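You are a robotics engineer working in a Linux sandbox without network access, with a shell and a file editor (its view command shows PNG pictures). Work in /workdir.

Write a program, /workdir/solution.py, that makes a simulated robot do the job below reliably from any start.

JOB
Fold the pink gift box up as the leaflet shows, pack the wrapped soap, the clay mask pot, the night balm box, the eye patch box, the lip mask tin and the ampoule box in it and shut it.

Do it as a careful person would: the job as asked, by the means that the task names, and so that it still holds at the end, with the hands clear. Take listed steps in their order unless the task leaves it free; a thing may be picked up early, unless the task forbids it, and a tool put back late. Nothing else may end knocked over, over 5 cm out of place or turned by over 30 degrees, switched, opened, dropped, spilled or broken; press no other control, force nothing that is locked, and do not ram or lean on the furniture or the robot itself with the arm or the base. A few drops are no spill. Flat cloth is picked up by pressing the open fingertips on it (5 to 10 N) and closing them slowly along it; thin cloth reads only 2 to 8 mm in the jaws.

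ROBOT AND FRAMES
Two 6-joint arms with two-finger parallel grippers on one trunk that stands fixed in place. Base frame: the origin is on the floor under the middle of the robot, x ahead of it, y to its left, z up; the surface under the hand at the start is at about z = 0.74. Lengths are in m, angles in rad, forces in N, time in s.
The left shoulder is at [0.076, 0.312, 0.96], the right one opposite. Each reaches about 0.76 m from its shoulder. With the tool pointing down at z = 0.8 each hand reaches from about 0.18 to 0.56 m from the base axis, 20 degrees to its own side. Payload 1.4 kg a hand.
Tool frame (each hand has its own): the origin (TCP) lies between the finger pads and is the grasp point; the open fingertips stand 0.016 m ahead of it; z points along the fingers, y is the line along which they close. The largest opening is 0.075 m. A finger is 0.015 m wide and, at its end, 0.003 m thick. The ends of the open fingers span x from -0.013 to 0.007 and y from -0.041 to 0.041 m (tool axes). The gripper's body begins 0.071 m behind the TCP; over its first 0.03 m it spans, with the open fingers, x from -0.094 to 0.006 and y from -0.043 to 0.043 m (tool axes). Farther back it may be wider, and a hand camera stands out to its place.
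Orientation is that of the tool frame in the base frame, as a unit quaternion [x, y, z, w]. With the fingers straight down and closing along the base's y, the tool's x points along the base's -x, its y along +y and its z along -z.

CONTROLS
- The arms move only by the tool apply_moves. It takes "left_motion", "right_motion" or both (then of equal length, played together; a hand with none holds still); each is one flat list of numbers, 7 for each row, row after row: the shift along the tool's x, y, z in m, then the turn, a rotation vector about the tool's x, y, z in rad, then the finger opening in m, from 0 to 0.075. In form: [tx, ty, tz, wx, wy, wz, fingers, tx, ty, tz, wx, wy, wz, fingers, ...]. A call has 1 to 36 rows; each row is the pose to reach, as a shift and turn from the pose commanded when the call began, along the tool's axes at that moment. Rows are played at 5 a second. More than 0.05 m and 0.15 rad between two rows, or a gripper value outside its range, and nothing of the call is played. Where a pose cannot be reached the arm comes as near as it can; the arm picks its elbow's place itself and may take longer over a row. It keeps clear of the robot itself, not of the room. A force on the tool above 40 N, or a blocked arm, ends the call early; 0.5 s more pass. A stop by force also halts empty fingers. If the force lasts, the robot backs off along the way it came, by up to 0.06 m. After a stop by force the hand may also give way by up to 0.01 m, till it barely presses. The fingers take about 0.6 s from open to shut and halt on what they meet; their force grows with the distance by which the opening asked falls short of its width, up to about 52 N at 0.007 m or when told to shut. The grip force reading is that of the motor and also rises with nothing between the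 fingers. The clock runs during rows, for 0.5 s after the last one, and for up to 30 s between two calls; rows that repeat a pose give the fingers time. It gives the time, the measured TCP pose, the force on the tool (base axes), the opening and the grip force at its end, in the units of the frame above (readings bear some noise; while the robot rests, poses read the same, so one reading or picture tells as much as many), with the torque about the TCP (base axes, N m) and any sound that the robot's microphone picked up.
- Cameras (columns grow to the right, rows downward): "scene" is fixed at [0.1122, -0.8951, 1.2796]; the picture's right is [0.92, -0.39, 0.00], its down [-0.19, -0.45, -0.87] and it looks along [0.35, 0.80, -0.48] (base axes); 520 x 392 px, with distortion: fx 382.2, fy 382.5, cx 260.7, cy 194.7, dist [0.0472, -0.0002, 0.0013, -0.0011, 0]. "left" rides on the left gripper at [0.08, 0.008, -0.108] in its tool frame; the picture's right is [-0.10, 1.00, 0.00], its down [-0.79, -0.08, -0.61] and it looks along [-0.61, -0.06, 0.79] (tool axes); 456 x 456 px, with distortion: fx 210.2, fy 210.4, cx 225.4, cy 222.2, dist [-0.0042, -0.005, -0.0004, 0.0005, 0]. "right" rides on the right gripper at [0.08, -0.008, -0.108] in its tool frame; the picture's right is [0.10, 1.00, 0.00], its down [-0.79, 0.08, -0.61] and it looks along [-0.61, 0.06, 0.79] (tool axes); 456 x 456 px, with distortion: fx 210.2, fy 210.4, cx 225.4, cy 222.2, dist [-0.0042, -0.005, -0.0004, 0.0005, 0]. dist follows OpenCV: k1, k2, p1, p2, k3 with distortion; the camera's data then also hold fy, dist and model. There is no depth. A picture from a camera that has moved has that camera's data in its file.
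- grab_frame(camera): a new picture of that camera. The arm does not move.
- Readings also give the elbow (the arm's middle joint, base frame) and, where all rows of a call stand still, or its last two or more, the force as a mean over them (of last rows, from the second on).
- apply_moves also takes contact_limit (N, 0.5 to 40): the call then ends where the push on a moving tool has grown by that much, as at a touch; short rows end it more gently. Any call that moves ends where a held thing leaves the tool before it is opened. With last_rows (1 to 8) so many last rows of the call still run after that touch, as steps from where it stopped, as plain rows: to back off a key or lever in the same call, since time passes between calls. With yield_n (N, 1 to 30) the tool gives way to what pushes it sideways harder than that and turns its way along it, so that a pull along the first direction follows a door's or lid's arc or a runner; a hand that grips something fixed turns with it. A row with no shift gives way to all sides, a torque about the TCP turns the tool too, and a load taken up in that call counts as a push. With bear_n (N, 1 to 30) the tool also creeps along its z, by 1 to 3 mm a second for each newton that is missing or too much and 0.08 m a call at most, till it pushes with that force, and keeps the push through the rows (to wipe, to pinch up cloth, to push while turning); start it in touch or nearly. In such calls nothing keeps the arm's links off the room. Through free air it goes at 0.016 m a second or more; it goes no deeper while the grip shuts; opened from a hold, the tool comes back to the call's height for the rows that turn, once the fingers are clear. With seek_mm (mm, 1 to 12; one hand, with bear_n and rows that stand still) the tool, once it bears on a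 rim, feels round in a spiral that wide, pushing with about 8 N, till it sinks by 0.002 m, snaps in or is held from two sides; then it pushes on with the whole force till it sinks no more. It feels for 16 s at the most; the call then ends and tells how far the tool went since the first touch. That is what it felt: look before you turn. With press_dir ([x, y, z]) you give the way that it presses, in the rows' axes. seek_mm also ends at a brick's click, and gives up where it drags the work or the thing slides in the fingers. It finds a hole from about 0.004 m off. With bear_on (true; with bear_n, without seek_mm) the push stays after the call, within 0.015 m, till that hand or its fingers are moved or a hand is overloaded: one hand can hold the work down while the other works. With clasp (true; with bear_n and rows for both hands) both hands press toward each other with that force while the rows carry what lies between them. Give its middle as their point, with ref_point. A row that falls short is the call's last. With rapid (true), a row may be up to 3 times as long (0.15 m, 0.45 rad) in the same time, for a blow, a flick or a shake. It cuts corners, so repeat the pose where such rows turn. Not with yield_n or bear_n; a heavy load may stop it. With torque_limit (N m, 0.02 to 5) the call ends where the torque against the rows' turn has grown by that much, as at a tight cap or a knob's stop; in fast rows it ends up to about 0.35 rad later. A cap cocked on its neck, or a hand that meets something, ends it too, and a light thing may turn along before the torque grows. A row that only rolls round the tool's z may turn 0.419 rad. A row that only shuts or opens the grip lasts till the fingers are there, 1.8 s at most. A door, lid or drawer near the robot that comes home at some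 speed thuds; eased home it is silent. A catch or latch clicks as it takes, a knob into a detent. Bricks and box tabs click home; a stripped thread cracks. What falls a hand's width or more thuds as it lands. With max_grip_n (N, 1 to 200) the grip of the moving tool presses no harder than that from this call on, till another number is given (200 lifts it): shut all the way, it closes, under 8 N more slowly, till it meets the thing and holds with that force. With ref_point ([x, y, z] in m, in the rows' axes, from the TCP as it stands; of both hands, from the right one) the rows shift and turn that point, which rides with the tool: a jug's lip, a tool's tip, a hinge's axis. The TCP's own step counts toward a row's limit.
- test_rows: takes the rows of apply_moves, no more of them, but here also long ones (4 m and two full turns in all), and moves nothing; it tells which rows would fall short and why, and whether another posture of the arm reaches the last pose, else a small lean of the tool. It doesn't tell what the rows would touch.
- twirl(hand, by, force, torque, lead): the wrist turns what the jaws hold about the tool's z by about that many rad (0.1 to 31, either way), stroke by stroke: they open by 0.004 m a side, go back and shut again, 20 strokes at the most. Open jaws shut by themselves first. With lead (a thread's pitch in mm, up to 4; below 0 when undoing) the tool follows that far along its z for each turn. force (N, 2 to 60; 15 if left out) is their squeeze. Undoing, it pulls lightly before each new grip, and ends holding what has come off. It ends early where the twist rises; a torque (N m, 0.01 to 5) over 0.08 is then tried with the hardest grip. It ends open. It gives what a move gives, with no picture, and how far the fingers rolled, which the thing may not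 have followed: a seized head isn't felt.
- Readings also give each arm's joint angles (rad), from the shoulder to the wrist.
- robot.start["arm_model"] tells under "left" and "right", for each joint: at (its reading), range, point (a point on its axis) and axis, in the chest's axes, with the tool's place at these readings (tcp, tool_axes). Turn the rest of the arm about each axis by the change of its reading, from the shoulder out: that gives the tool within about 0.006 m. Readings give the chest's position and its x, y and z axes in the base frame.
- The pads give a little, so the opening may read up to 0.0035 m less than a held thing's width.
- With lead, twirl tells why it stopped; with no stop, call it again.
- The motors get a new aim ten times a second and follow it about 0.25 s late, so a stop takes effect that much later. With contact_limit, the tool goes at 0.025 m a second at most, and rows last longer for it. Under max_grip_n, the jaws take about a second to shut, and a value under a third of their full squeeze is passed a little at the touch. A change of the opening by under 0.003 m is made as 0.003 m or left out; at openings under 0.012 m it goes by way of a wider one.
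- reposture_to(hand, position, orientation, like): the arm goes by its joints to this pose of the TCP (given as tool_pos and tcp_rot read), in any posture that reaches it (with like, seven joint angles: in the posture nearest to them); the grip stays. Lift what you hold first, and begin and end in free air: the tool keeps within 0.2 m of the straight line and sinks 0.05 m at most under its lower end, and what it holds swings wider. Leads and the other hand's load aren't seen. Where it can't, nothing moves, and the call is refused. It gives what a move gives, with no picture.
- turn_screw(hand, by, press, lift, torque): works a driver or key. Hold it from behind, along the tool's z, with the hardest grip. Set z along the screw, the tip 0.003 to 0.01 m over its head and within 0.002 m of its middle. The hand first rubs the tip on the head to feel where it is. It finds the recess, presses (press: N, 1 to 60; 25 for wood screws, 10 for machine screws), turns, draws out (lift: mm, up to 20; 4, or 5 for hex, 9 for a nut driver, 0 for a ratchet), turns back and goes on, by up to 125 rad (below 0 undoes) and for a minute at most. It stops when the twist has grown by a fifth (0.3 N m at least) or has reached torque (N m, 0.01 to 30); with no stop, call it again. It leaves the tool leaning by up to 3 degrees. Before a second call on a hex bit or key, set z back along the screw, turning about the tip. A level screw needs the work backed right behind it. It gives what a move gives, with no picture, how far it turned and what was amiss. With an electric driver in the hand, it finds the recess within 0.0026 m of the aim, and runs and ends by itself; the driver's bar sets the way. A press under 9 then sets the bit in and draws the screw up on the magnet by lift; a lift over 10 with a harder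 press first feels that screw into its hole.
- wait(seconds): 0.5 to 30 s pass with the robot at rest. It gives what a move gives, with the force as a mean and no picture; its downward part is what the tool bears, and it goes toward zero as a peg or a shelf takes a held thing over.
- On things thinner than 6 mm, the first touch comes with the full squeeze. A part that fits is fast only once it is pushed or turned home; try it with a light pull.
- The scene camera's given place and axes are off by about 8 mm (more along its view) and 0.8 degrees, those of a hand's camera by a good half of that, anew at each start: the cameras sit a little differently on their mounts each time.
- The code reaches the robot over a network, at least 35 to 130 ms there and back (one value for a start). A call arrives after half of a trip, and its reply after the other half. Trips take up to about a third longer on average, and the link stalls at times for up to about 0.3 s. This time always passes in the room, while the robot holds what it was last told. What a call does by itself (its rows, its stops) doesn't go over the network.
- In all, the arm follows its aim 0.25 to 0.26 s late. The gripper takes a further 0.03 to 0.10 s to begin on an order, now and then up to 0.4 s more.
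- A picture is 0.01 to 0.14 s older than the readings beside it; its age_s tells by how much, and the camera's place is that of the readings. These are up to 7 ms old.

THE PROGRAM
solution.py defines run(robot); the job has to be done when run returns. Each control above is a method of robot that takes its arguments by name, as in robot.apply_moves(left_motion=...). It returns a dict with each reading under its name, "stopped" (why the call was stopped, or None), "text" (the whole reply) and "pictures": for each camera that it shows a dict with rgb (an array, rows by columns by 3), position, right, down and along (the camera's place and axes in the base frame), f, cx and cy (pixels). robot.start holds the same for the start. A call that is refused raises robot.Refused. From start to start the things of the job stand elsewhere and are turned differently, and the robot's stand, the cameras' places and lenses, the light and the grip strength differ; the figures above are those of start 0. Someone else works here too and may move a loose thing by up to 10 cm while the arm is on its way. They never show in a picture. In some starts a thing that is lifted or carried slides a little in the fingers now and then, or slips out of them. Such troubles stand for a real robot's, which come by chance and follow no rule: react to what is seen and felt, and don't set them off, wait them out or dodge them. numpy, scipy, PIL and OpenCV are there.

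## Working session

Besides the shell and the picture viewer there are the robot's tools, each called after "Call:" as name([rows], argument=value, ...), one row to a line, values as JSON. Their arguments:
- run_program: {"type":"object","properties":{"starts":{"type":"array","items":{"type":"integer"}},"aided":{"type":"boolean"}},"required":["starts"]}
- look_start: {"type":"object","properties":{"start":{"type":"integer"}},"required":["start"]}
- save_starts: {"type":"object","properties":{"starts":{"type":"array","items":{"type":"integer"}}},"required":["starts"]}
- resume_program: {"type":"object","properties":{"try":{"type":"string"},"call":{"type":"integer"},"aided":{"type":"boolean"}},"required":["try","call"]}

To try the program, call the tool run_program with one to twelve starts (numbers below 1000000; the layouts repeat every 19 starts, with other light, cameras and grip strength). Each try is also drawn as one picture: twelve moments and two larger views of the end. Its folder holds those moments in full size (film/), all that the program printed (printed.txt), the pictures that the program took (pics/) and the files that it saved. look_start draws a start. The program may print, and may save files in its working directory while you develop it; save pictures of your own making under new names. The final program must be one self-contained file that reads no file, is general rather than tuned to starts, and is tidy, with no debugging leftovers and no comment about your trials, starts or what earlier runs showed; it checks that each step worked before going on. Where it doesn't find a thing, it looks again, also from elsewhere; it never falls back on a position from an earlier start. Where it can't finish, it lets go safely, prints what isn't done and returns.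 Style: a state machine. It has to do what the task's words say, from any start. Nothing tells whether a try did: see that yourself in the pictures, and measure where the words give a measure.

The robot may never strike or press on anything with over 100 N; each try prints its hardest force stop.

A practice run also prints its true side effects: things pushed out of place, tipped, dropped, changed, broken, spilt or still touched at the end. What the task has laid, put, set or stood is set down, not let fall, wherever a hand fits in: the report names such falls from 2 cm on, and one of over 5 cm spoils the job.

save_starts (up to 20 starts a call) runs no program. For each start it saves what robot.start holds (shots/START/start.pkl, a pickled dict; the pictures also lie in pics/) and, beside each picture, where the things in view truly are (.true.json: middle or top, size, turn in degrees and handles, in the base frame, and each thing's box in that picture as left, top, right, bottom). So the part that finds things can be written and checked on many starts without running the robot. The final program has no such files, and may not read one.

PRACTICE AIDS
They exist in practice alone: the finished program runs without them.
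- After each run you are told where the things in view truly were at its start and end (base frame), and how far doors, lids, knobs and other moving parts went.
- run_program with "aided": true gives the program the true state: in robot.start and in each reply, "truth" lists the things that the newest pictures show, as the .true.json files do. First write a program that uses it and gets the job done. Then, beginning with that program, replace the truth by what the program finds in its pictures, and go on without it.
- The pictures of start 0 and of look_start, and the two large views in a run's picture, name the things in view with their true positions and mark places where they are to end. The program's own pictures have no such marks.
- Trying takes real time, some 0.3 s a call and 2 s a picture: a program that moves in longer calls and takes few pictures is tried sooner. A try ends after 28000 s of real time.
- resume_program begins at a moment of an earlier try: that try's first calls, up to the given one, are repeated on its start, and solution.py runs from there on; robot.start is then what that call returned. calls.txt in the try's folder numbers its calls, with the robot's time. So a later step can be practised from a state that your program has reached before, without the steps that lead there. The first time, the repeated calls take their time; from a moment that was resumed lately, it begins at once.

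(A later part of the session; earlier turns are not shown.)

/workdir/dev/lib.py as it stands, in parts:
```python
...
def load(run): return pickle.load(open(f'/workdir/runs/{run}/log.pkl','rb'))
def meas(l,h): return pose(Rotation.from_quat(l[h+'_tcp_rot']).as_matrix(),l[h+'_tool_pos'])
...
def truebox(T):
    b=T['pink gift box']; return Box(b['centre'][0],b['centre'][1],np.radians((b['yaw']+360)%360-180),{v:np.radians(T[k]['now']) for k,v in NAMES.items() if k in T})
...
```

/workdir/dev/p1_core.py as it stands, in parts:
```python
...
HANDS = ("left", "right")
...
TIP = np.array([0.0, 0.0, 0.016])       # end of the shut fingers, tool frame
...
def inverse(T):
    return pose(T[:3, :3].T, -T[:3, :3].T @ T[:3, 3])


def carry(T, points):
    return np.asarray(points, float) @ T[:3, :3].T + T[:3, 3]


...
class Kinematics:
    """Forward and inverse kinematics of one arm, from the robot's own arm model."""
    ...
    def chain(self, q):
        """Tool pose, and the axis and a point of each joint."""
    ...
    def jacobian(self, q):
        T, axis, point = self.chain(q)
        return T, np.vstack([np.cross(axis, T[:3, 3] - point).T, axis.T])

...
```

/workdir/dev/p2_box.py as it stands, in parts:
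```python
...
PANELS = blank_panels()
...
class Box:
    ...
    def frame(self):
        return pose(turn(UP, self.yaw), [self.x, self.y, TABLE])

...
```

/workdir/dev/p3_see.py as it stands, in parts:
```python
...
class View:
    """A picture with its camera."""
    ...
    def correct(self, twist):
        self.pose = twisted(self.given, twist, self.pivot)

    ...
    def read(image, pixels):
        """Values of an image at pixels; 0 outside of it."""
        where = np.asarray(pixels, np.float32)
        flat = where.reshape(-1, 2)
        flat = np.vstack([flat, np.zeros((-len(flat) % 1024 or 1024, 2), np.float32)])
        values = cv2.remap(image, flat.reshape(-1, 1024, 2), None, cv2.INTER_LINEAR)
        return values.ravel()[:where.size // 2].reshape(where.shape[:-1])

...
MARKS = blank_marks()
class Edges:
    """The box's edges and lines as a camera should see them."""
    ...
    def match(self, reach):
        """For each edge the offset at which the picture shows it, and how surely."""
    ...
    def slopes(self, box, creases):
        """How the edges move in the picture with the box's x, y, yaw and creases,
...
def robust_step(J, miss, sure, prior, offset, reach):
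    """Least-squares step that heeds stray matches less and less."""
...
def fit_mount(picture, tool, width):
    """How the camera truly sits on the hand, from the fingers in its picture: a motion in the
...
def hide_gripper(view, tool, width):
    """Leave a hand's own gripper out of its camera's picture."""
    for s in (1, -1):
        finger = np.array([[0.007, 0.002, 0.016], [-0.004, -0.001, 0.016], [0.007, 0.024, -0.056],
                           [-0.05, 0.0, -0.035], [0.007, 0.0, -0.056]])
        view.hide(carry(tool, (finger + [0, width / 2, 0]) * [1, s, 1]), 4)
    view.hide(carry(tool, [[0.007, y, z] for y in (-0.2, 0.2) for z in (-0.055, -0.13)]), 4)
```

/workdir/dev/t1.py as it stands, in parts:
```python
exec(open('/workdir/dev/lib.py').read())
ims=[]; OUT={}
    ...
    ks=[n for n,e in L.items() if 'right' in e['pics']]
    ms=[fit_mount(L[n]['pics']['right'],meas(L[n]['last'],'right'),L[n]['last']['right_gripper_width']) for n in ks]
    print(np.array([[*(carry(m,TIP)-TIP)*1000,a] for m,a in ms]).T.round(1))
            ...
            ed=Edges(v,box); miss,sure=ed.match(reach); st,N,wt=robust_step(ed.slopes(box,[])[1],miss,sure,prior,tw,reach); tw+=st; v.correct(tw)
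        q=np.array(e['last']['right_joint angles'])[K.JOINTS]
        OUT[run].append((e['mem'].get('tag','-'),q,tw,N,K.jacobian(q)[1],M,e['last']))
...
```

Call:
run_program(starts=[0,9,14,2], aided=true)

```text
start 0: the program ran to its end; ended at 131 s after 130 calls; force stops 0; side effects: none; picture: runs/024_start0/film.png
truly, at the start (base frame, m): pink gift box middle [0.423, -0.202, 0.741], turned -176.0 degrees; wrapped soap middle [0.517, 0.177, 0.755], turned -103.0 degrees; pink gift box inside top [0.423, -0.203, 0.742], turned -176.0 degrees; clay mask pot middle [0.505, 0.088, 0.755], turned -86.0 degrees; night balm box middle [0.585, 0.077, 0.755], turned -104.0 degrees; eye patch box middle [0.438, 0.188, 0.754], turned -94.0 degrees; lip mask tin middle [0.426, 0.099, 0.753], turned -107.0 degrees; ampoule box middle [0.597, 0.166, 0.753], turned -95.0 degrees; pink gift box right front ear middle [0.294, -0.11, 0.741], turned to -0.0 degrees (shut 90.0, open 0.0); pink gift box inner wall middle [0.411, -0.045, 0.741], turned to -0.0 degrees (shut 90.0, open 0.0); pink gift box wall top middle [0.414, -0.073, 0.741], turned to -0.0 degrees (shut 90.0, open 0.0); pink gift box front wall middle [0.416, -0.101, 0.741], turned to -0.0 degrees (shut 90.0, open 0.0); pink gift box right side middle [0.301, -0.211, 0.741], turned to 0.0 degrees (shut 90.0, open 0.0); pink gift box right back ear middle [0.309, -0.31, 0.741], turned to 0.0 degrees (shut 90.0, open 0.0); pink gift box left front ear middle [0.537, -0.092, 0.741], turned to -0.0 degrees (shut 90.0, open 0.0); pink gift box back wall middle [0.43, -0.302, 0.741], turned to -0.0 degrees (shut 90.0, open 0.0)
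truly, at the end (base frame, m): pink gift box middle [0.423, -0.202, 0.741], turned -176.0 degrees; wrapped soap middle [0.517, 0.177, 0.755], turned -103.0 degrees; pink gift box inside top [0.423, -0.203, 0.742], turned -176.0 degrees; clay mask pot middle [0.505, 0.088, 0.755], turned -86.0 degrees; night balm box middle [0.585, 0.077, 0.755], turned -104.0 degrees; eye patch box middle [0.438, 0.188, 0.754], turned -94.0 degrees; ampoule box middle [0.597, 0.166, 0.753], turned -95.0 degrees; pink gift box right lid wing middle [0.325, -0.411, 0.741], turned to 0.0 degrees (shut 90.0, open 0.0); pink gift box right back ear middle [0.309, -0.31, 0.741], turned to 0.0 degrees (shut 90.0, open 0.0); pink gift box lid middle [0.437, -0.399, 0.741], turned to 0.0 degrees (shut 90.0, open 0.0); pink gift box lid flap middle [0.444, -0.492, 0.741], turned to 0.0 degrees (shut 90.0, open 0.0); pink gift box back wall middle [0.43, -0.302, 0.741], turned to -0.0 degrees (shut 90.0, open 0.0); pink gift box right side middle [0.301, -0.211, 0.741], turned to 0.0 degrees (shut 90.0, open 0.0); pink gift box left lid wing middle [0.55, -0.395, 0.741], turned to 0.0 degrees (shut 90.0, open 0.0); pink gift box left back ear middle [0.551, -0.293, 0.741], turned to 0.0 degrees (shut 90.0, open 0.0); pink gift box right front ear middle [0.294, -0.11, 0.741], turned to -0.0 degrees (shut 90.0, open 0.0)
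truly, parts that move: pink gift box right front ear turns from 90 (shut) to 0 (open) degrees: -0 at the start, -0 to -0 on the way, -0 at the end; pink gift box inner wall turns from 90 (shut) to 0 (open) degrees: -0 at the start, -0 to -0 on the way, -0 at the end; pink gift box wall top turns from 90 (shut) to 0 (open) degrees: -0 at the start, -0 to -0 on the way, -0 at the end; pink gift box front wall turns from 90 (shut) to 0 (open) degrees: -0 at the start, -0 to -0 on the way, -0 at the end; pink gift box right side turns from 90 (shut) to 0 (open) degrees: 0 at the start, 0 to 0 on the way, 0 at the end; pink gift box right back ear turns from 90 (shut) to 0 (open) degrees: 0 at the start, 0 to 0 on the way, 0 at the end; pink gift box left front ear turns from 90 (shut) to 0 (open) degrees: -0 at the start, -0 to -0 on the way, -0 at the end; pink gift box back wall turns from 90 (shut) to 0 (open) degrees: -0 at the start, -0 to -0 on the way, -0 at the end

start 9: the program ran to its end; ended at 120 s after 104 calls; force stops 0; side effects: none; picture: runs/024_start9/film.png
truly, at the start (base frame, m): pink gift box middle [0.409, -0.27, 0.741], turned 173.0 degrees; wrapped soap middle [0.524, 0.125, 0.755], turned -103.0 degrees; pink gift box inside top [0.409, -0.272, 0.742], turned 173.0 degrees; clay mask pot middle [0.512, 0.036, 0.755], turned -86.0 degrees; night balm box middle [0.591, 0.025, 0.755], turned -104.0 degrees; eye patch box middle [0.445, 0.136, 0.754], turned -94.0 degrees; lip mask tin middle [0.433, 0.047, 0.753], turned -107.0 degrees; ampoule box middle [0.604, 0.114, 0.753], turned -95.0 degrees; pink gift box right front ear middle [0.3, -0.156, 0.741], turned to -0.0 degrees (shut 90.0, open 0.0); pink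 gift box right side middle [0.288, -0.256, 0.741], turned to 0.0 degrees (shut 90.0, open 0.0); pink gift box front wall middle [0.421, -0.17, 0.741], turned to -0.0 degrees (shut 90.0, open 0.0); pink gift box wall top middle [0.424, -0.142, 0.741], turned to -0.0 degrees (shut 90.0, open 0.0); pink gift box inner wall middle [0.427, -0.114, 0.741], turned to 0.0 degrees (shut 90.0, open 0.0); goods tray middle [0.518, 0.08, 0.747], turned -98.0 degrees; pink gift box right back ear middle [0.277, -0.356, 0.741], turned to 0.0 degrees (shut 90.0, open 0.0); pink gift box back wall middle [0.398, -0.37, 0.741], turned to -0.0 degrees (shut 90.0, open 0.0)
truly, at the end (base frame, m): pink gift box middle [0.409, -0.27, 0.741], turned 173.0 degrees; wrapped soap middle [0.524, 0.125, 0.755], turned -103.0 degrees; pink gift box inside top [0.409, -0.272, 0.742], turned 173.0 degrees; clay mask pot middle [0.512, 0.036, 0.755], turned -86.0 degrees; night balm box middle [0.591, 0.025, 0.755], turned -104.0 degrees; eye patch box middle [0.445, 0.136, 0.754], turned -94.0 degrees; lip mask tin middle [0.433, 0.047, 0.753], turned -107.0 degrees; ampoule box middle [0.604, 0.114, 0.753], turned -95.0 degrees; pink gift box right lid wing middle [0.274, -0.457, 0.741], turned to 0.0 degrees (shut 90.0, open 0.0); pink gift box right back ear middle [0.277, -0.356, 0.741], turned to 0.0 degrees (shut 90.0, open 0.0); pink gift box lid middle [0.386, -0.467, 0.741], turned to 0.0 degrees (shut 90.0, open 0.0); pink gift box back wall middle [0.398, -0.37, 0.741], turned to -0.0 degrees (shut 90.0, open 0.0); pink gift box lid flap middle [0.376, -0.559, 0.741], turned to 0.0 degrees (shut 90.0, open 0.0); pink gift box right side middle [0.288, -0.256, 0.741], turned to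 0.0 degrees (shut 90.0, open 0.0); pink gift box left lid wing middle [0.498, -0.483, 0.741], turned to 0.0 degrees (shut 90.0, open 0.0); pink gift box left back ear middle [0.519, -0.384, 0.741], turned to 0.0 degrees (shut 90.0, open 0.0)
truly, parts that move: pink gift box right front ear turns from 90 (shut) to 0 (open) degrees: -0 at the start, -0 to -0 on the way, -0 at the end; pink gift box right side turns from 90 (shut) to 0 (open) degrees: 0 at the start, 0 to 0 on the way, 0 at the end; pink gift box front wall turns from 90 (shut) to 0 (open) degrees: -0 at the start, -0 to -0 on the way, -0 at the end; pink gift box wall top turns from 90 (shut) to 0 (open) degrees: -0 at the start, -0 to -0 on the way, -0 at the end; pink gift box inner wall turns from 90 (shut) to 0 (open) degrees: 0 at the start, 0 to 0 on the way, 0 at the end; pink gift box right back ear turns from 90 (shut) to 0 (open) degrees: 0 at the start, 0 to 0 on the way, 0 at the end; pink gift box back wall turns from 90 (shut) to 0 (open) degrees: -0 at the start, -0 to -0 on the way, -0 at the end; pink gift box left side turns from 90 (shut) to 0 (open) degrees: 0 at the start, 0 to 0 on the way, 0 at the end

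start 14: the program ran to its end; ended at 124 s after 100 calls; force stops 0; side effects: none; picture: runs/024_start14/film.png
truly, at the start (base frame, m): pink gift box middle [0.397, -0.091, 0.741], turned -179.0 degrees; wrapped soap middle [0.524, 0.278, 0.755], turned -104.0 degrees; pink gift box inside top [0.397, -0.092, 0.742], turned -179.0 degrees; clay mask pot middle [0.51, 0.189, 0.755], turned -87.0 degrees; night balm box middle [0.589, 0.177, 0.755], turned -105.0 degrees; eye patch box middle [0.445, 0.29, 0.754], turned -95.0 degrees; lip mask tin middle [0.431, 0.201, 0.753], turned -108.0 degrees; ampoule box middle [0.603, 0.266, 0.753], turned -96.0 degrees; pink gift box right front ear middle [0.273, 0.008, 0.741], turned to -0.0 degrees (shut 90.0, open 0.0); pink gift box right side middle [0.275, -0.094, 0.741], turned to 0.0 degrees (shut 90.0, open 0.0); pink gift box front wall middle [0.395, 0.01, 0.741], turned to -0.0 degrees (shut 90.0, open 0.0); pink gift box wall top middle [0.394, 0.038, 0.741], turned to -0.0 degrees (shut 90.0, open 0.0); pink gift box inner wall middle [0.393, 0.066, 0.741], turned to -0.0 degrees (shut 90.0, open 0.0); pink gift box right back ear middle [0.277, -0.193, 0.741], turned to 0.0 degrees (shut 90.0, open 0.0); pink gift box back wall middle [0.399, -0.191, 0.741], turned to -0.0 degrees (shut 90.0, open 0.0); pink gift box left front ear middle [0.516, 0.014, 0.741], turned to -0.0 degrees (shut 90.0, open 0.0)
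truly, at the end (base frame, m): pink gift box middle [0.397, -0.091, 0.741], turned -179.0 degrees; wrapped soap middle [0.524, 0.278, 0.755], turned -104.0 degrees; pink gift box inside top [0.397, -0.092, 0.742], turned -179.0 degrees; clay mask pot middle [0.51, 0.189, 0.755], turned -87.0 degrees; night balm box middle [0.589, 0.177, 0.755], turned -105.0 degrees; eye patch box middle [0.445, 0.29, 0.754], turned -95.0 degrees; lip mask tin middle [0.431, 0.201, 0.753], turned -108.0 degrees; ampoule box middle [0.603, 0.266, 0.753], turned -96.0 degrees; pink gift box lid flap middle [0.404, -0.381, 0.741], turned to 0.0 degrees (shut 90.0, open 0.0); pink gift box right lid wing middle [0.289, -0.295, 0.741], turned to 0.0 degrees (shut 90.0, open 0.0); pink gift box lid middle [0.401, -0.288, 0.741], turned to 0.0 degrees (shut 90.0, open 0.0); pink gift box right back ear middle [0.277, -0.193, 0.741], turned to 0.0 degrees (shut 90.0, open 0.0); pink gift box back wall middle [0.399, -0.191, 0.741], turned to -0.0 degrees (shut 90.0, open 0.0); pink gift box left lid wing middle [0.514, -0.289, 0.741], turned to 0.0 degrees (shut 90.0, open 0.0); goods tray middle [0.517, 0.233, 0.747], turned -99.0 degrees; pink gift box right side middle [0.275, -0.094, 0.741], turned to 0.0 degrees (shut 90.0, open 0.0)
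truly, parts that move: pink gift box right front ear turns from 90 (shut) to 0 (open) degrees: -0 at the start, -0 to -0 on the way, -0 at the end; pink gift box right side turns from 90 (shut) to 0 (open) degrees: 0 at the start, 0 to 0 on the way, 0 at the end; pink gift box front wall turns from 90 (shut) to 0 (open) degrees: -0 at the start, -0 to -0 on the way, -0 at the end; pink gift box wall top turns from 90 (shut) to 0 (open) degrees: -0 at the start, -0 to -0 on the way, -0 at the end; pink gift box inner wall turns from 90 (shut) to 0 (open) degrees: -0 at the start, -0 to -0 on the way, -0 at the end; pink gift box right back ear turns from 90 (shut) to 0 (open) degrees: 0 at the start, 0 to 0 on the way, 0 at the end; pink gift box back wall turns from 90 (shut) to 0 (open) degrees: -0 at the start, -0 to -0 on the way, -0 at the end; pink gift box left front ear turns from 90 (shut) to 0 (open) degrees: -0 at the start, -0 to -0 on the way, -0 at the end

start 2: the program ran to its end; ended at 131 s after 102 calls; force stops 0; side effects: none; picture: runs/024_start2/film.png
truly, at the start (base frame, m): pink gift box middle [0.385, -0.135, 0.741], turned 151.0 degrees; wrapped soap middle [0.51, 0.266, 0.755], turned -89.0 degrees; pink gift box inside top [0.384, -0.136, 0.742], turned 151.0 degrees; clay mask pot middle [0.519, 0.176, 0.755], turned -72.0 degrees; night balm box middle [0.598, 0.184, 0.755], turned -90.0 degrees; eye patch box middle [0.43, 0.258, 0.754], turned -80.0 degrees; lip mask tin middle [0.439, 0.168, 0.753], turned -93.0 degrees; ampoule box middle [0.59, 0.274, 0.753], turned -81.0 degrees; pink gift box right side middle [0.278, -0.076, 0.741], turned to 0.0 degrees (shut 90.0, open 0.0); pink gift box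 right front ear middle [0.327, 0.013, 0.741], turned to -0.0 degrees (shut 90.0, open 0.0); pink gift box right back ear middle [0.23, -0.164, 0.741], turned to 0.0 degrees (shut 90.0, open 0.0); pink gift box front wall middle [0.433, -0.047, 0.741], turned to -0.0 degrees (shut 90.0, open 0.0); pink gift box wall top middle [0.447, -0.022, 0.741], turned to -0.0 degrees (shut 90.0, open 0.0); pink gift box back wall middle [0.336, -0.223, 0.741], turned to -0.0 degrees (shut 90.0, open 0.0); pink gift box inner wall middle [0.46, 0.003, 0.741], turned to -0.0 degrees (shut 90.0, open 0.0); pink gift box right lid wing middle [0.189, -0.257, 0.741], turned to 0.0 degrees (shut 90.0, open 0.0)
truly, at the end (base frame, m): pink gift box middle [0.385, -0.135, 0.741], turned 151.0 degrees; wrapped soap middle [0.51, 0.266, 0.755], turned -89.0 degrees; pink gift box inside top [0.384, -0.136, 0.742], turned 151.0 degrees; clay mask pot middle [0.519, 0.176, 0.755], turned -72.0 degrees; night balm box middle [0.598, 0.184, 0.755], turned -90.0 degrees; eye patch box middle [0.43, 0.258, 0.754], turned -80.0 degrees; lip mask tin middle [0.439, 0.168, 0.753], turned -93.0 degrees; ampoule box middle [0.59, 0.274, 0.753], turned -81.0 degrees; pink gift box lid flap middle [0.245, -0.39, 0.741], turned to 0.0 degrees (shut 90.0, open 0.0); pink gift box lid middle [0.29, -0.308, 0.741], turned to -0.0 degrees (shut 90.0, open 0.0); pink gift box left lid wing middle [0.387, -0.366, 0.741], turned to 0.0 degrees (shut 90.0, open 0.0); pink gift box right lid wing middle [0.189, -0.257, 0.741], turned to 0.0 degrees (shut 90.0, open 0.0); pink gift box back wall middle [0.336, -0.223, 0.741], turned to -0.0 degrees (shut 90.0, open 0.0); pink gift box left back ear middle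 [0.443, -0.281, 0.741], turned to 0.0 degrees (shut 90.0, open 0.0); pink gift box right back ear middle [0.23, -0.164, 0.741], turned to 0.0 degrees (shut 90.0, open 0.0); pink gift box left side middle [0.492, -0.194, 0.741], turned to -0.0 degrees (shut 90.0, open 0.0)
truly, parts that move: pink gift box right side turns from 90 (shut) to 0 (open) degrees: 0 at the start, 0 to 0 on the way, 0 at the end; pink gift box right front ear turns from 90 (shut) to 0 (open) degrees: -0 at the start, -0 to -0 on the way, -0 at the end; pink gift box right back ear turns from 90 (shut) to 0 (open) degrees: 0 at the start, 0 to 0 on the way, 0 at the end; pink gift box front wall turns from 90 (shut) to 0 (open) degrees: -0 at the start, -0 to -0 on the way, -0 at the end; pink gift box wall top turns from 90 (shut) to 0 (open) degrees: -0 at the start, -0 to -0 on the way, -0 at the end; pink gift box back wall turns from 90 (shut) to 0 (open) degrees: -0 at the start, -0 to -0 on the way, -0 at the end; pink gift box inner wall turns from 90 (shut) to 0 (open) degrees: -0 at the start, -0 to -0 on the way, -0 at the end; pink gift box right lid wing turns from 90 (shut) to 0 (open) degrees: 0 at the start, 0 to 0 on the way, 0 at the end
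```

```bash
cd /workdir; grep ' T ' runs/024_start0/log.txt | cut -c1-200; grep -v ' T ' runs/024_start14/log.txt | cut -c1-75 | sed -n '1,12p;37,48p'; grep -h STOP runs/024*/log.txt
```

```text
#60 T -0.4 0 0 right hand would fall short: row 26, 27, 28, 29, 30, 31, 32 (row 26: the arm would meet the robot's body; short by 0.006 m and 0.0 rad; no clear posture reaches the last pose from here)
#61 T -0.4 0 25 right hand would fall short: row 12, 13, 14, 15, 16, 17, 18, 19, 20, 21, 22, 23, 24, 25, 26, 27, 28, 29, 30, 31, 32 (row 12: the arm would meet the robot's body; short by 0.006 m and 0
#62 T -0.4 0 45 right hand would fall short: row 11, 12, 13, 14, 15, 16, 17, 18, 19, 20, 21, 22, 23, 24, 25, 26, 27, 28, 29, 30, 31, 32 (row 11: the arm would meet the robot's body; short by 0.011 m a
#63 T -0.4 90 0 right hand would fall short: row 21, 22, 23, 24, 25, 26, 27, 28, 29, 30, 31, 32 (row 21: the arm would meet the robot's body; short by 0.007 m and 0.0 rad; no clear posture reaches the
#64 T -0.4 90 25 right hand would fall short: row 18, 19, 20, 21, 22, 23, 24, 25, 26, 27, 28, 29, 30, 31, 32 (row 18: the arm would meet the robot's body; short by 0.007 m and 0.0 rad; no clear postur
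#65 T -0.4 90 45 right hand would fall short: row 13, 14, 15, 16, 17, 18, 19, 20, 21, 22, 23, 24, 25, 26, 27, 28, 29, 30, 31, 32 (row 13: the arm would meet the robot's body; short by 0.011 m and 0.0 
#66 T -0.4 -90 0 right hand would fall short: row 21, 22, 23, 24, 25, 26, 27, 28, 29, 30, 31, 32 (row 21: the arm would meet the robot's body; short by 0.007 m and 0.0 rad; no clear posture reaches th
#67 T -0.4 -90 25 right hand would fall short: row 18, 19, 20, 21, 22, 23, 24, 25, 26, 27, 28, 29, 30, 31, 32 (row 18: the arm would meet the robot's body; short by 0.007 m and 0.0 rad; no clear postu
#68 T -0.4 -90 45 right hand would fall short: row 11, 12, 13, 14, 15, 16, 17, 18, 19, 20, 21, 22, 23, 24, 25, 26, 27, 28, 29, 30, 31, 32 (row 11: joint 3 at its end (1 is at the shoulder); short by 0
#69 T -0.25 0 0 right hand would fall short: row 24, 25, 26, 27, 28, 29, 30, 31, 32 (row 24: the arm would meet the robot's body; short by 0.012 m and 0.0 rad; no clear posture reaches the last pose f
#70 T -0.25 0 25 right hand would fall short: row 12, 13, 14, 15, 16, 17, 18, 19, 20, 21, 22, 23, 24, 25, 26, 27, 28, 29, 30, 31, 32 (row 12: the arm would meet the robot's body; short by 0.006 m and 
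#71 T -0.25 0 45 right hand would fall short: row 11, 12, 13, 14, 15, 16, 17, 18, 19, 20, 21, 22, 23, 24, 25, 26, 27, 28, 29, 30, 31, 32 (row 11: the arm would meet the robot's body; short by 0.011 m 
#72 T -0.25 90 0 right hand would fall short: row 21, 22, 23, 24, 25, 26, 27, 28, 29, 30, 31, 32 (row 21: the arm would meet the robot's body; short by 0.007 m and 0.0 rad; no clear posture reaches th
#73 T -0.25 90 25 right hand would fall short: row 17, 18, 19, 20, 21, 22, 23, 24, 25, 26, 27, 28, 29, 30, 31, 32 (row 17: joint 3 at its end (1 is at the shoulder); short by 0.009 m and 0.0 rad; no c
#74 T -0.25 90 45 right hand would fall short: row 10, 11, 12, 13, 14, 15, 16, 17, 18, 19, 20, 21, 22, 23, 24, 25, 26, 27, 28, 29, 30, 31, 32 (row 10: joint 3 at its end (1 is at the shoulder); short 
#75 T -0.25 -90 0 right hand would fall short: row 21, 22, 23, 24, 25, 26, 27, 28, 29, 30, 31, 32 (row 21: the arm would meet the robot's body; short by 0.007 m and 0.0 rad; no clear posture reaches t
#76 T -0.25 -90 25 right hand would fall short: row 18, 19, 20, 21, 22, 23, 24, 25, 26, 27, 28, 29, 30, 31, 32 (row 18: the arm would meet the robot's body; short by 0.007 m and 0.0 rad; no clear post
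#77 T -0.25 -90 45 right hand would fall short: row 12, 13, 14, 15, 16, 17, 18, 19, 20, 21, 22, 23, 24, 25, 26, 27, 28, 29, 30, 31, 32 (row 12: the arm would meet the robot's body; short by 0.006 m an
#78 T -0.05 0 0 right hand would fall short: row 27, 28, 29, 30, 31, 32 (row 27: the arm would meet the robot's body; short by 0.012 m and 0.0 rad; no clear posture reaches the last pose from here)
#79 T -0.05 0 25 right hand would fall short: row 12, 13, 14, 15, 16, 17, 18, 19, 20, 21, 22, 23, 24, 25, 26, 27, 28, 29, 30, 31, 32 (row 12: the arm would meet the robot's body; short by 0.006 m and 
#80 T -0.05 0 45 right hand would fall short: row 11, 12, 13, 14, 15, 16, 17, 18, 19, 20, 21, 22, 23, 24, 25, 26, 27, 28, 29, 30, 31, 32 (row 11: the arm would meet the robot's body; short by 0.011 m 
#81 T -0.05 90 0 right hand would fall short: row 1, 2, 3, 4, 5, 6, 7, 8, 9, 10, 11, 12, 13, 14, 15, 16, 17, 18, 19, 20, 21, 22, 23, 24, 25, 26, 27, 28, 29, 30, 31, 32 (row 1: joint 6 at its end (1 is
#82 T -0.05 90 25 right hand would fall short: row 1, 2, 3, 4, 5, 6, 7, 8, 9, 10, 11, 12, 13, 14, 15, 16, 17, 18, 19, 20, 21, 22, 23, 24, 25, 26, 27, 28, 29, 30, 31, 32 (row 1: joint 6 at its end (1 i
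#83 T -0.05 90 45 right hand would fall short: row 1, 2, 3, 4, 5, 6, 7, 8, 9, 10, 11, 12, 13, 14, 15, 16, 17, 18, 19, 20, 21, 22, 23, 24, 25, 26, 27, 28, 29, 30, 31, 32 (row 1: joint 6 at its end (1 i
#84 T -0.05 -90 0 right hand would fall short: row 21, 22, 23, 24, 25, 26, 27, 28, 29, 30, 31, 32 (row 21: the arm would meet the robot's body; short by 0.007 m and 0.0 rad; no clear posture reaches t
#85 T -0.05 -90 25 right hand would fall short: row 18, 19, 20, 21, 22, 23, 24, 25, 26, 27, 28, 29, 30, 31, 32 (row 18: the arm would meet the robot's body; short by 0.007 m and 0.0 rad; no clear post
#86 T -0.05 -90 45 right hand would fall short: row 12, 13, 14, 15, 16, 17, 18, 19, 20, 21, 22, 23, 24, 25, 26, 27, 28, 29, 30, 31, 32 (row 12: the arm would meet the robot's body; short by 0.006 m an
#2  r tip [ 344 -268  147] err [-3 -2 -1] w 75.0 g 0 F [4 0 0] [397 -91 0 y
#4     r tip [ 346 -266  148] err [0 0 0] w 75.0 g 0 F [-4  0 -1] [397 -91 
#5  r tip [ 404 -125   83] err [ 3 -1  0] w 75.0 g 0 F [-4 -1  1] [397 -91 
#7     r tip [ 402 -124   82] err [ 0 -1 -1] w 75.0 g 0 F [2 1 0] [397 -91 
#8  r tip [ 416 -199  151] err [2 3 1] w 75.0 g 0 F [-4 -2 -1] [397 -91 0 y
#10     r tip [ 413 -202  150] err [-1  0 -1] w 75.0 g 0 F [5 3 1] [397 -91
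#11  r tip [ 410 -164   91] err [ 4 -1  1] w 75.0 g 0 F [-6 -4  0] [397 -91
#14     r tip [ 408 -162   91] err [1 1 0] w 75.0 g 0 F [-5 -4  0] [397 -91
#15  r tip [ 361 -256   91] err [-2 -2 -1] w 75.0 g 0 F [ 6  1 -1] [397 -91
#17     r tip [ 362 -255   91] err [-1  0 -1] w 75.0 g 0 F [-2  0 -2] [397 
#18  r tip [406 -84  95] err [-3  0 -2] w 75.0 g 0 F [ 0 -1  0] [397 -91 0 
#21     r tip [410 -84  98] err [1 1 1] w 75.0 g 0 F [-2 -1  0] [397 -91 0 
#61  l tip [356  -3 153] err [-1  2  0] w 75.0 g 0 F [-3  6  0] [397 -91 0 
#63     l tip [358  -5 153] err [1 0 0] w 75.0 g 0 F [-5  6 -2] [397 -91 0 
#64  l tip [377 -31 127] err [-2  0  2] w 75.0 g 0 F [-2  2  1] [397 -91 0 
#66     l tip [379 -31 125] err [0 0 1] w 75.0 g 0 F [-1  1  1] [397 -91 0 
#67  l tip [428 -14  76] err [ 0  3 -3] w 75.0 g 0 F [ 5 -4 -2] [397 -91 0 
#69     l tip [428 -18  78] err [ 0  0 -1] w 75.0 g 0 F [ 0  1 -3] [397 -91
#70  l tip [331 -26 195] err [ 1 -2 -2] w 75.0 g 0 F [ 0  0 -2] [397 -91 0 
#72     l tip [331 -24 198] err [ 1 -1  1] w 75.0 g 0 F [ 3 -5  1] [397 -91
#73  l tip [327  -7 114] err [ 0  3 -3] w 75.0 g 0 F [ 4 -4 -1] [397 -91 0 
#76     l tip [329 -11 117] err [ 1 -1  1] w 75.0 g 0 F [-1  0 -3] [397 -91
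#77  l tip [360 -57 137] err [ 2 -3  2] w 75.0 g 0 F [-5  5 -1] [397 -91 0 
#80     l tip [360 -56 138] err [ 2 -1  2] w 75.0 g 0 F [-6  6 -1] [397 -91
```

```bash
cd /workdir; cat > dev/t3.py <<'EOF'
exec(open('/workdir/dev/lib.py').read())
from scipy.spatial import cKDTree
names=list(PANELS); own,oth,flat,outw=MARKS
def gname(i):
    n=names[own[i]].replace('near','S').replace('far','S'); o=outw[i]; s=np.sign(flat[i][0]) or 1
    return f"{n} {'line' if oth[i]>=0 else 'rim'} ({o[0]*s:+.1f},{o[1]:+.1f})".replace('-0.0','+0.0')
G=sorted({gname(i) for i in range(len(own))}); gid=np.array([G.index(gname(i)) for i in range(len(own))])
tree=cKDTree(np.c_[flat[:,:2],own,oth>=0])
views=[]
for run in ('024_start0','024_start9','024_start14','024_start2'):
    L=load(run); box=truebox(L[0]['T'])
    for h in HANDS:
        K=Kinematics(L[0]['start'],h); ks=[n for n,e in L.items() if h in e['pics'] and n]
        ms=[fit_mount(L[n]['pics'][h],meas(L[n]['last'],h),L[n]['last'][h+'_gripper_width']) for n in ks]
        good=np.array([[*(carry(m,TIP)-TIP)*1000,a] for m,a in ms if a>0.75]); print(run,h,len(good),len(ms),good.mean(0),good.std(0))
        mount=max(ms,key=lambda m:m[1])[0]; d=np.zeros(6); P=np.diag(np.radians([1.5,3,4,4,2,2.5])**2); 
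        for rnd in range(2):
          for n in ks:
            e=L[n]; v=View(e['pics'][h]); M=meas(e['last'],h); v.pivot=M[:3,3]; q=np.array(e['last'][h+'_joint angles'])[K.JOINTS]; J=K.jacobian(q)[1]
            v.pose=v.given=M@mount@inverse(M)@v.pose; hide_gripper(v,M,e['last'][h+'_gripper_width'])
            C=J@P@J.T+np.diag(np.repeat([0.003,0.012],3)**2); tw0=J@d; tw=tw0.copy(); v.correct(tw); prior=np.linalg.inv(C)
            for reach in ((25,20,14,10) if n==ks[0] and not rnd else ())+(10,7,5,3,3):
                ed=Edges(v,box); miss,sure=ed.match(reach); S=ed.slopes(box,[])[1]; st_,N,wt=robust_step(S,miss,sure,prior,tw-tw0,reach); tw+=st_; v.correct(tw)
            Kg=P@J.T@prior; d=d+Kg@(tw-tw0); P=P-Kg@(C-np.linalg.inv(N))@Kg.T
            if rnd:
                fl=carry(inverse(box.frame()),ed.points); idx=tree.query(np.c_[fl[:,:2],ed.owner,ed.line])[1]
                gs=(-S[:,:3]*(outw[idx]@box.frame()[:3,:3].T)).sum(1)
                views.append(dict(run=run,h=h,q=q,J=J,tw=tw,S=S,miss=miss-S@st_,wt=wt,g=gid[idx],gs=gs,M=M,F=e['last'][h+'_force'],box=box,n=n,chain=K.chain(q),B=ed.slopes(box,[])[0]))
        print('   d',np.degrees(d).round(1))
for v in views: v['box']=None
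pickle.dump((G,views),open('v/t3.pkl','wb'))
EOF
time python3 dev/t3.py
cat > dev/t4.py <<'EOF'
exec(open('/workdir/dev/lib.py').read())
G,views=pickle.load(open('v/t3.pkl','rb')); runs=sorted({v['run'] for v in views}); ng=len(G)
def sag(v):
    T,ax,pt=v['chain']; c=[(0.5*(pt[1]+pt[2]),1.3,2),(0.5*(pt[2]+pt[3]),1.0,3),(carry(T,[-0.03,0,-0.12]),1.0,6)]
    return np.array([sum(m*np.cross(p-pt[j],[0,0,-9.81])@ax[j] for p,m,k in c if j<k) for j in range(6)])
def solve(mode,sp=0.0015,sr=0.008):
    per={'q':6,'tcp':6,'q+tcp':12,'q+sag':12,'q+base':12,'tool':6}[mode]
    n0=ng+3*len(runs); n1=n0+per*2*len(runs); n=n1+6*len(views); A=np.zeros((n,n)); b=np.zeros(n)
    pr=np.r_[[0.0015]*ng,[0.0005,0.0005,0.005]*len(runs),[0.1]*(n1-n0),([sp]*3+[sr]*3)*len(views)]; A+=np.diag(pr**-2.)
    Ms=[]
    for i,v in enumerate(views):
        r=runs.index(v['run']); k=n0+per*(2*r+HANDS.index(v['h'])); R=v['M'][:3,:3]; Rt=np.kron(np.eye(2),R)
        M={'q':v['J'],'tcp':np.eye(6),'q+tcp':np.c_[v['J'],Rt],'q+sag':np.c_[v['J'],v['J']*sag(v)*0.03],'q+base':np.c_[v['J'],np.eye(6)],'tool':Rt}[mode]; Ms.append((k,M))
        X=np.zeros((len(v['miss']),n)); X[np.arange(len(X)),v['g']]=v['gs']; X[:,ng+3*r:ng+3*r+3]=v['B']; X[:,k:k+per]=v['S']@M; X[:,n1+6*i:n1+6*i+6]=v['S']
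        y=v['miss']+v['S']@v['tw']; w=v['wt']*0.5; A+=(X.T*w)@X; b+=X.T@(w*y)
    x=np.linalg.solve(A,b); loc=x[n1:].reshape(-1,6)
    print(mode,'local rms mm',(loc[:,:3].std(0)*1000).round(2),'deg',np.degrees(loc[:,3:].std(0)).round(2),'max',(abs(loc[:,:3]).max()*1000).round(1))
    return x,np.sqrt(np.diag(np.linalg.inv(A))),n0,n1,per
for mode in ('tcp','tool','q+tcp','q+base','q+sag','q'): 
    x,sd,n0,n1,per=solve(mode)
    if mode in('q','q+sag'): print(np.degrees(x[n0:n1].reshape(-1,per)).round(1))
for g,a,s in zip(G,x,sd):
    if s<0.0012: print(f'{g:36s} {a*1000:+.2f} +-{s*1000:.2f}')
print(x[ng:n0]*1000)
EOF
python3 dev/t4.py
```

```text
024_start0 left 3 12 [-2.657  4.61  -0.461  0.82 ] [0.269 0.024 0.214 0.041]
   d [ 0.8 -1.4  2.4 -3.2 -0.2  0.5]
024_start0 right 10 18 [-2.648  1.387  3.835  0.819] [0.862 0.709 0.389 0.035]
   d [-0.   0.3 -0.1  0.4  0.1  0.2]
024_start9 left 2 12 [-7.934 -3.684  6.928  0.869] [0.01  0.027 0.24  0.011]
   d [-1.3  1.4 -1.5  3.3 -0.5 -1.6]
024_start9 right 15 18 [-5.234 -0.087  5.475  0.841] [0.723 0.949 0.316 0.049]
   d [ 0.1  1.4 -1.   1.5  0.1  1.3]
024_start14 left 10 12 [-6.049  2.419 -2.316  0.804] [0.366 0.801 0.2   0.047]
   d [ 1.7 -1.3  2.  -3.3  2.8  2.2]
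024_start14 right 10 18 [-5.769  1.464  1.949  0.828] [0.5   0.92  0.506 0.046]
   d [-2.   3.6 -3.8  4.9 -1.9 -3. ]
024_start2 left 6 12 [ 5.624 -1.766 -1.834  0.832] [0.48  0.369 0.328 0.052]
   d [ 0.1  1.2 -1.4  1.6  1.5 -2.1]
024_start2 right 6 18 [-1.775  0.784 -0.981  0.787] [0.774 0.425 0.278 0.028]
   d [-1.6  2.1 -2.3  3.5 -0.5 -0.4]
tcp local rms mm [1.77 3.12 2.29] deg [1.03 0.47 0.26] max 12.4
tool local rms mm [2.56 4.12 2.75] deg [1.49 1.35 0.52] max 10.2
q+tcp local rms mm [1.27 1.56 1.28] deg [0.3  0.26 0.16] max 6.3
q+base local rms mm [0.79 1.06 0.66] deg [0.23 0.17 0.16] max 4.0
q+sag local rms mm [1.33 2.04 0.9 ] deg [0.36 0.26 0.2 ] max 6.1
[[  0.8  -1.3   1.7  -3.1  -0.4   0.1   0.    1.1   1.8   0.6   2.8   0. ]
 [ -0.3   0.5  -0.3   0.4   0.2   0.3   0.   -1.5   1.8   3.6  -0.5  -0. ]
 [  1.8  -1.9   1.9  -3.4   2.5   1.1   0.    3.6   0.3   1.1   4.2   0.1]
 [ -2.3   4.8  -3.4   4.6  -1.8  -1.9   0.   -9.9   5.3  -0.4 -13.   -0.6]
 [  0.2   1.6  -1.4   1.4   1.3  -2.9   0.   -2.1   1.9   2.1  -0.1  -0.1]
 [ -1.6   3.3  -3.    3.5  -0.4   0.7   0.   -7.8   9.9   0.1  -9.1  -0.2]
 [ -1.    1.9  -1.1   2.8  -0.3  -1.2   0.   -2.5   0.6   1.4   1.   -0.2]
 [  0.    1.9  -1.2   1.4   0.2   1.1   0.   -4.3   4.1  -1.4  -1.6  -0.3]]
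q local rms mm [1.38 1.98 1.56] deg [0.4  0.25 0.2 ] max 6.0
[[ 0.8 -0.9  1.7 -3.  -0.4  0.1]
 [-0.4  0.2  0.   0.4  0.1  0.2]
 [ 2.  -0.9  1.6 -3.3  2.5  0.9]
 [-2.6  2.5 -2.3  4.5 -2.  -2. ]
 [ 0.4  1.1 -1.1  1.4  1.3 -2.7]
 [-1.7  1.6 -1.5  3.4 -0.5  0.5]
 [-1.   1.2 -1.1  2.8 -0.4 -1.2]
 [-0.1  1.  -0.5  1.3  0.1  1. ]]
S back ear line (+0.0,+1.0)          -2.02 +-0.38
S back ear line (-1.0,+0.0)          -0.64 +-0.13
S back ear rim (+0.0,-1.0)           +2.86 +-0.39
S back ear rim (+0.9,-0.5)           +1.07 +-0.28
S back ear rim (+1.0,+0.0)           -0.65 +-0.20
S front ear line (+0.0,-1.0)         +2.13 +-0.40
S front ear line (-1.0,+0.0)         -0.73 +-0.19
S front ear rim (+0.0,+1.0)          -1.33 +-0.43
S front ear rim (+0.9,+0.5)          -1.14 +-0.31
S front ear rim (+1.0,+0.0)          -0.70 +-0.19
S line (-1.0,+0.0)                   +0.12 +-0.11
S rim (+1.0,+0.0)                    +0.02 +-0.16
S wing line (-1.0,+0.0)              +0.03 +-0.12
S wing rim (+0.4,-0.9)               +3.55 +-0.47
S wing rim (+0.8,+0.6)               +0.06 +-0.74
S wing rim (+1.0,+0.0)               +1.97 +-0.32
back line (+0.0,+1.0)                -2.23 +-0.37
flap line (+0.0,+1.0)                -2.19 +-0.45
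flap rim (+0.0,-1.0)                 +2.30 +-0.49
flap rim (+1.0,-0.2)                 +1.16 +-0.23
front line (+0.0,-1.0)               +2.12 +-0.39
inner rim (+0.0,+1.0)                -2.37 +-0.44
inner rim (+1.0,+0.0)                -0.21 +-0.14
lid line (+0.0,+1.0)                 -2.19 +-0.38
lid rim (+0.0,-1.0)                  +2.48 +-0.94
lid rim (+1.0,+0.0)                  +0.74 +-0.59
[  0.107  -0.497  -6.993  -2.703  -1.816 -29.423  -2.474  -0.134 -16.373  -2.073   0.66    1.88 ]
real	0m12.584s
user	0m12.271s
sys	0m0.342s
```

```bash
cd /workdir; python3 - <<'EOF'
s=open('dev/t4.py').read()
s=s.replace("'tool':6}[mode]","'tool':6,'q+t':9,'q+rigid':12,'q+t+sag':15,'q+t+fr':15,'q+t+tool':15}[mode]")
s=s.replace("'tool':Rt}[mode]","'tool':Rt,'q+t':np.c_[v['J'],np.eye(6)[:,:3]],'q+rigid':np.c_[v['J'],RB],'q+t+sag':np.c_[v['J'],np.eye(6)[:,:3],v['J']*sag(v)*0.03],'q+t+fr':np.c_[v['J'],np.eye(6)[:,:3],v['J']*np.tanh(v['J'][:3].T@v['F']*3)*0.03],'q+t+tool':np.c_[v['J'],np.eye(6)[:,:3],Rt]}[mode]")
s=s.replace("        M={","        RB=np.eye(6); RB[:3,3:]=np.cross(np.eye(3),v['M'][:3,3]-v['chain'][2][0]).T\n        M={")
s=s[:s.index("for mode in ('tcp'")]+'''for mode in ('q+t','q+rigid','q+t+sag','q+t+fr','q+t+tool'):
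    x,sd,n0,n1,per=solve(mode); X=x[n0:n1].reshape(-1,per)
    if mode!='q+rigid': print(np.c_[np.degrees(X[:,:6]),X[:,6:9]*1000,np.degrees(X[:,9:])].round(1))
    if mode=='q+t': print([f"{g} {a*1000:+.1f}" for g,a,s in zip(G,x,sd) if s<0.0012], x[ng:n0]*1000)
'''
open('dev/t4.py','w').write(s)
EOF
python3 dev/t4.py
```

```text
q+t local rms mm [0.91 1.1  0.73] deg [0.3  0.2  0.17] max 4.3
[[ -0.2   0.3  -0.1  -2.5  -0.5  -0.4 -10.3   0.   -0.2]
 [ -0.3  -0.1   0.5   0.3   0.2  -0.1   2.5   2.6  -1.3]
 [  0.5   0.3   0.1  -3.2   2.6   1.1 -11.7  -1.7   0.3]
 [ -1.3  -0.2   0.5   4.6  -1.8  -2.3  21.3   1.9  -5.9]
 [  0.3   0.9  -0.5   1.1   1.4  -2.    3.1  -1.3  -0. ]
 [  0.    0.1   0.3   3.3  -0.5   1.2  16.7  -4.3  -2.6]
 [  0.2   0.3   0.2   2.5   0.   -0.4  13.8   3.1  -2.2]
 [  0.1  -0.1   0.1   2.    0.2   1.3   7.9  -0.4  -5.1]]
['S back ear line (+0.0,+1.0) +0.2', 'S back ear line (-1.0,+0.0) -0.1', 'S back ear rim (+0.0,-1.0) +0.3', 'S back ear rim (+0.9,-0.5) -0.9', 'S back ear rim (+1.0,+0.0) -1.5', 'S front ear line (+0.0,-1.0) +0.7', 'S front ear line (-1.0,+0.0) -0.2', 'S front ear rim (+0.0,+1.0) -0.2', 'S front ear rim (+0.9,+0.5) -1.3', 'S front ear rim (+1.0,+0.0) -1.6', 'S line (-1.0,+0.0) +0.7', 'S rim (+1.0,+0.0) -0.8', 'S wing line (-1.0,+0.0) +0.5', 'S wing rim (+0.4,-0.9) +0.6', 'S wing rim (+0.8,+0.6) +3.1', 'S wing rim (+1.0,+0.0) +1.5', 'back line (+0.0,+1.0) +0.1', 'flap line (+0.0,+1.0) +1.0', 'flap rim (+0.0,-1.0) -1.0', 'flap rim (+1.0,-0.2) -0.0', 'front line (+0.0,-1.0) +0.7', 'inner rim (+0.0,+1.0) -1.6', 'inner rim (+1.0,+0.0) -0.8', 'lid line (+0.0,+1.0) +0.4', 'lid rim (+0.0,-1.0) +0.5', 'lid rim (+1.0,+0.0) +0.4'] [-0.     0.    -0.027 -0.001  0.    -0.013 -0.001  0.001 -0.007 -0.001 -0.     0.007]
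q+rigid local rms mm [0.79 1.09 0.59] deg [0.23 0.17 0.16] max 3.6
q+t+sag local rms mm [0.86 1.08 0.68] deg [0.29 0.19 0.17] max 4.1
[[ -0.1   1.4  -0.5  -2.8  -0.5  -0.3 -10.6   1.4   2.1   0.   -2.5   1.7   1.2   1.2  -0. ]
 [ -0.3  -0.3   0.3   0.3   0.2  -0.1   2.8   2.7  -1.3   0.    0.7   2.4   3.2   1.4   0. ]
 [  0.5   0.8  -0.2  -3.3   2.6   1.1 -12.4  -1.2   1.1   0.   -1.    1.7   1.1   2.    0. ]
 [ -1.3  -0.8   0.2   4.6  -1.8  -2.4  22.    2.6  -6.    0.    2.1   5.7   3.7  -2.   -0. ]
 [  0.3   1.4  -0.8   0.9   1.4  -2.1   2.4  -0.9   1.1   0.   -1.5   1.1   0.5   0.4  -0. ]
 [  0.1   0.8  -0.4   3.   -0.5   1.2  15.9  -4.8  -0.9   0.   -2.2   6.8   1.   -2.8  -0. ]
 [  0.2   0.7   0.1   2.3   0.   -0.4  13.6   3.3  -1.2   0.   -0.9   0.2   0.2   1.7  -0.1]
 [  0.1  -0.6  -0.2   2.1   0.2   1.3   8.6  -0.3  -5.7   0.    1.5   3.3   2.8   1.2  -0.2]]
q+t+fr local rms mm [0.88 1.05 0.69] deg [0.29 0.2  0.16] max 3.9
[[ -0.2   0.4  -0.3  -2.4  -0.5  -0.3 -10.7   0.5  -0.2   1.4   1.4  -1.   -0.8   0.7  -0.9]
 [ -0.3  -0.1   0.3   0.4   0.2  -0.1   2.    2.6  -1.8   2.8   0.2   0.3   0.5   3.6  -0.6]
 [  0.5   0.3   0.1  -3.2   2.6   1.1 -11.6  -1.6   0.3  -0.1  -0.2   0.6   0.3   1.9   1.4]
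 [ -1.3  -0.2   0.5   4.6  -1.8  -2.3  21.    2.   -5.5  -0.8   4.3   0.1  -1.5   3.3   1. ]
 [  0.3   0.9  -0.5   1.1   1.4  -2.    3.1  -1.3  -0.    3.6   0.6  -0.9   1.1   1.6   0.3]
 [  0.    0.1   0.3   3.3  -0.5   1.2  16.6  -4.2  -2.5   4.4   0.6  -0.1   3.4  -0.5  -1.3]
 [  0.2   0.3   0.2   2.4   0.   -0.4  13.9   3.3  -2.2   1.1   1.5  -0.4  -0.   -1.9   0.2]
 [  0.1  -0.1   0.1   2.    0.2   1.3   7.9  -0.3  -5.    0.2  -0.7  -0.4   1.6   1.5  -0.3]]
q+t+tool local rms mm [0.75 0.79 0.66] deg [0.2  0.16 0.14] max 4.1
[[ -0.1   0.1  -0.   -2.3  -0.3  -0.2  -9.7  -1.2  -4.3   0.    0.   -0.2   0.2   0.3   0.2]
 [  0.   -0.1   0.3   0.4   0.2   0.1   3.    0.9  -3.    0.   -0.1  -0.1  -0.    0.    0.2]
 [  0.4   0.4  -0.3  -2.6   2.7   0.5 -11.9  -3.2  -2.8  -0.    0.   -0.2   0.4  -0.2  -0.5]
 [ -1.2   0.1   0.1   4.8  -1.9  -1.2  20.9   1.4  -5.9   0.1  -0.   -0.1   0.2   0.   -1.1]
 [  0.2   0.7  -0.5   1.1   1.5  -1.    3.1  -1.9  -1.8   0.    0.   -0.1   0.2   0.3   1.1]
 [ -0.7   0.    0.5   3.1  -0.4   0.3  15.4  -0.7  -3.7   0.1   0.1  -0.2  -0.5  -0.1   0.2]
 [  0.    0.6   0.1   2.5  -0.2  -0.2  14.2   1.7  -1.9   0.1  -0.   -0.2  -0.3  -0.3   0.4]
 [ -0.1  -0.3   0.5   1.8   0.2   0.5   8.1   1.3  -4.   -0.1   0.1  -0.   -0.2  -0.1   0.6]]
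```

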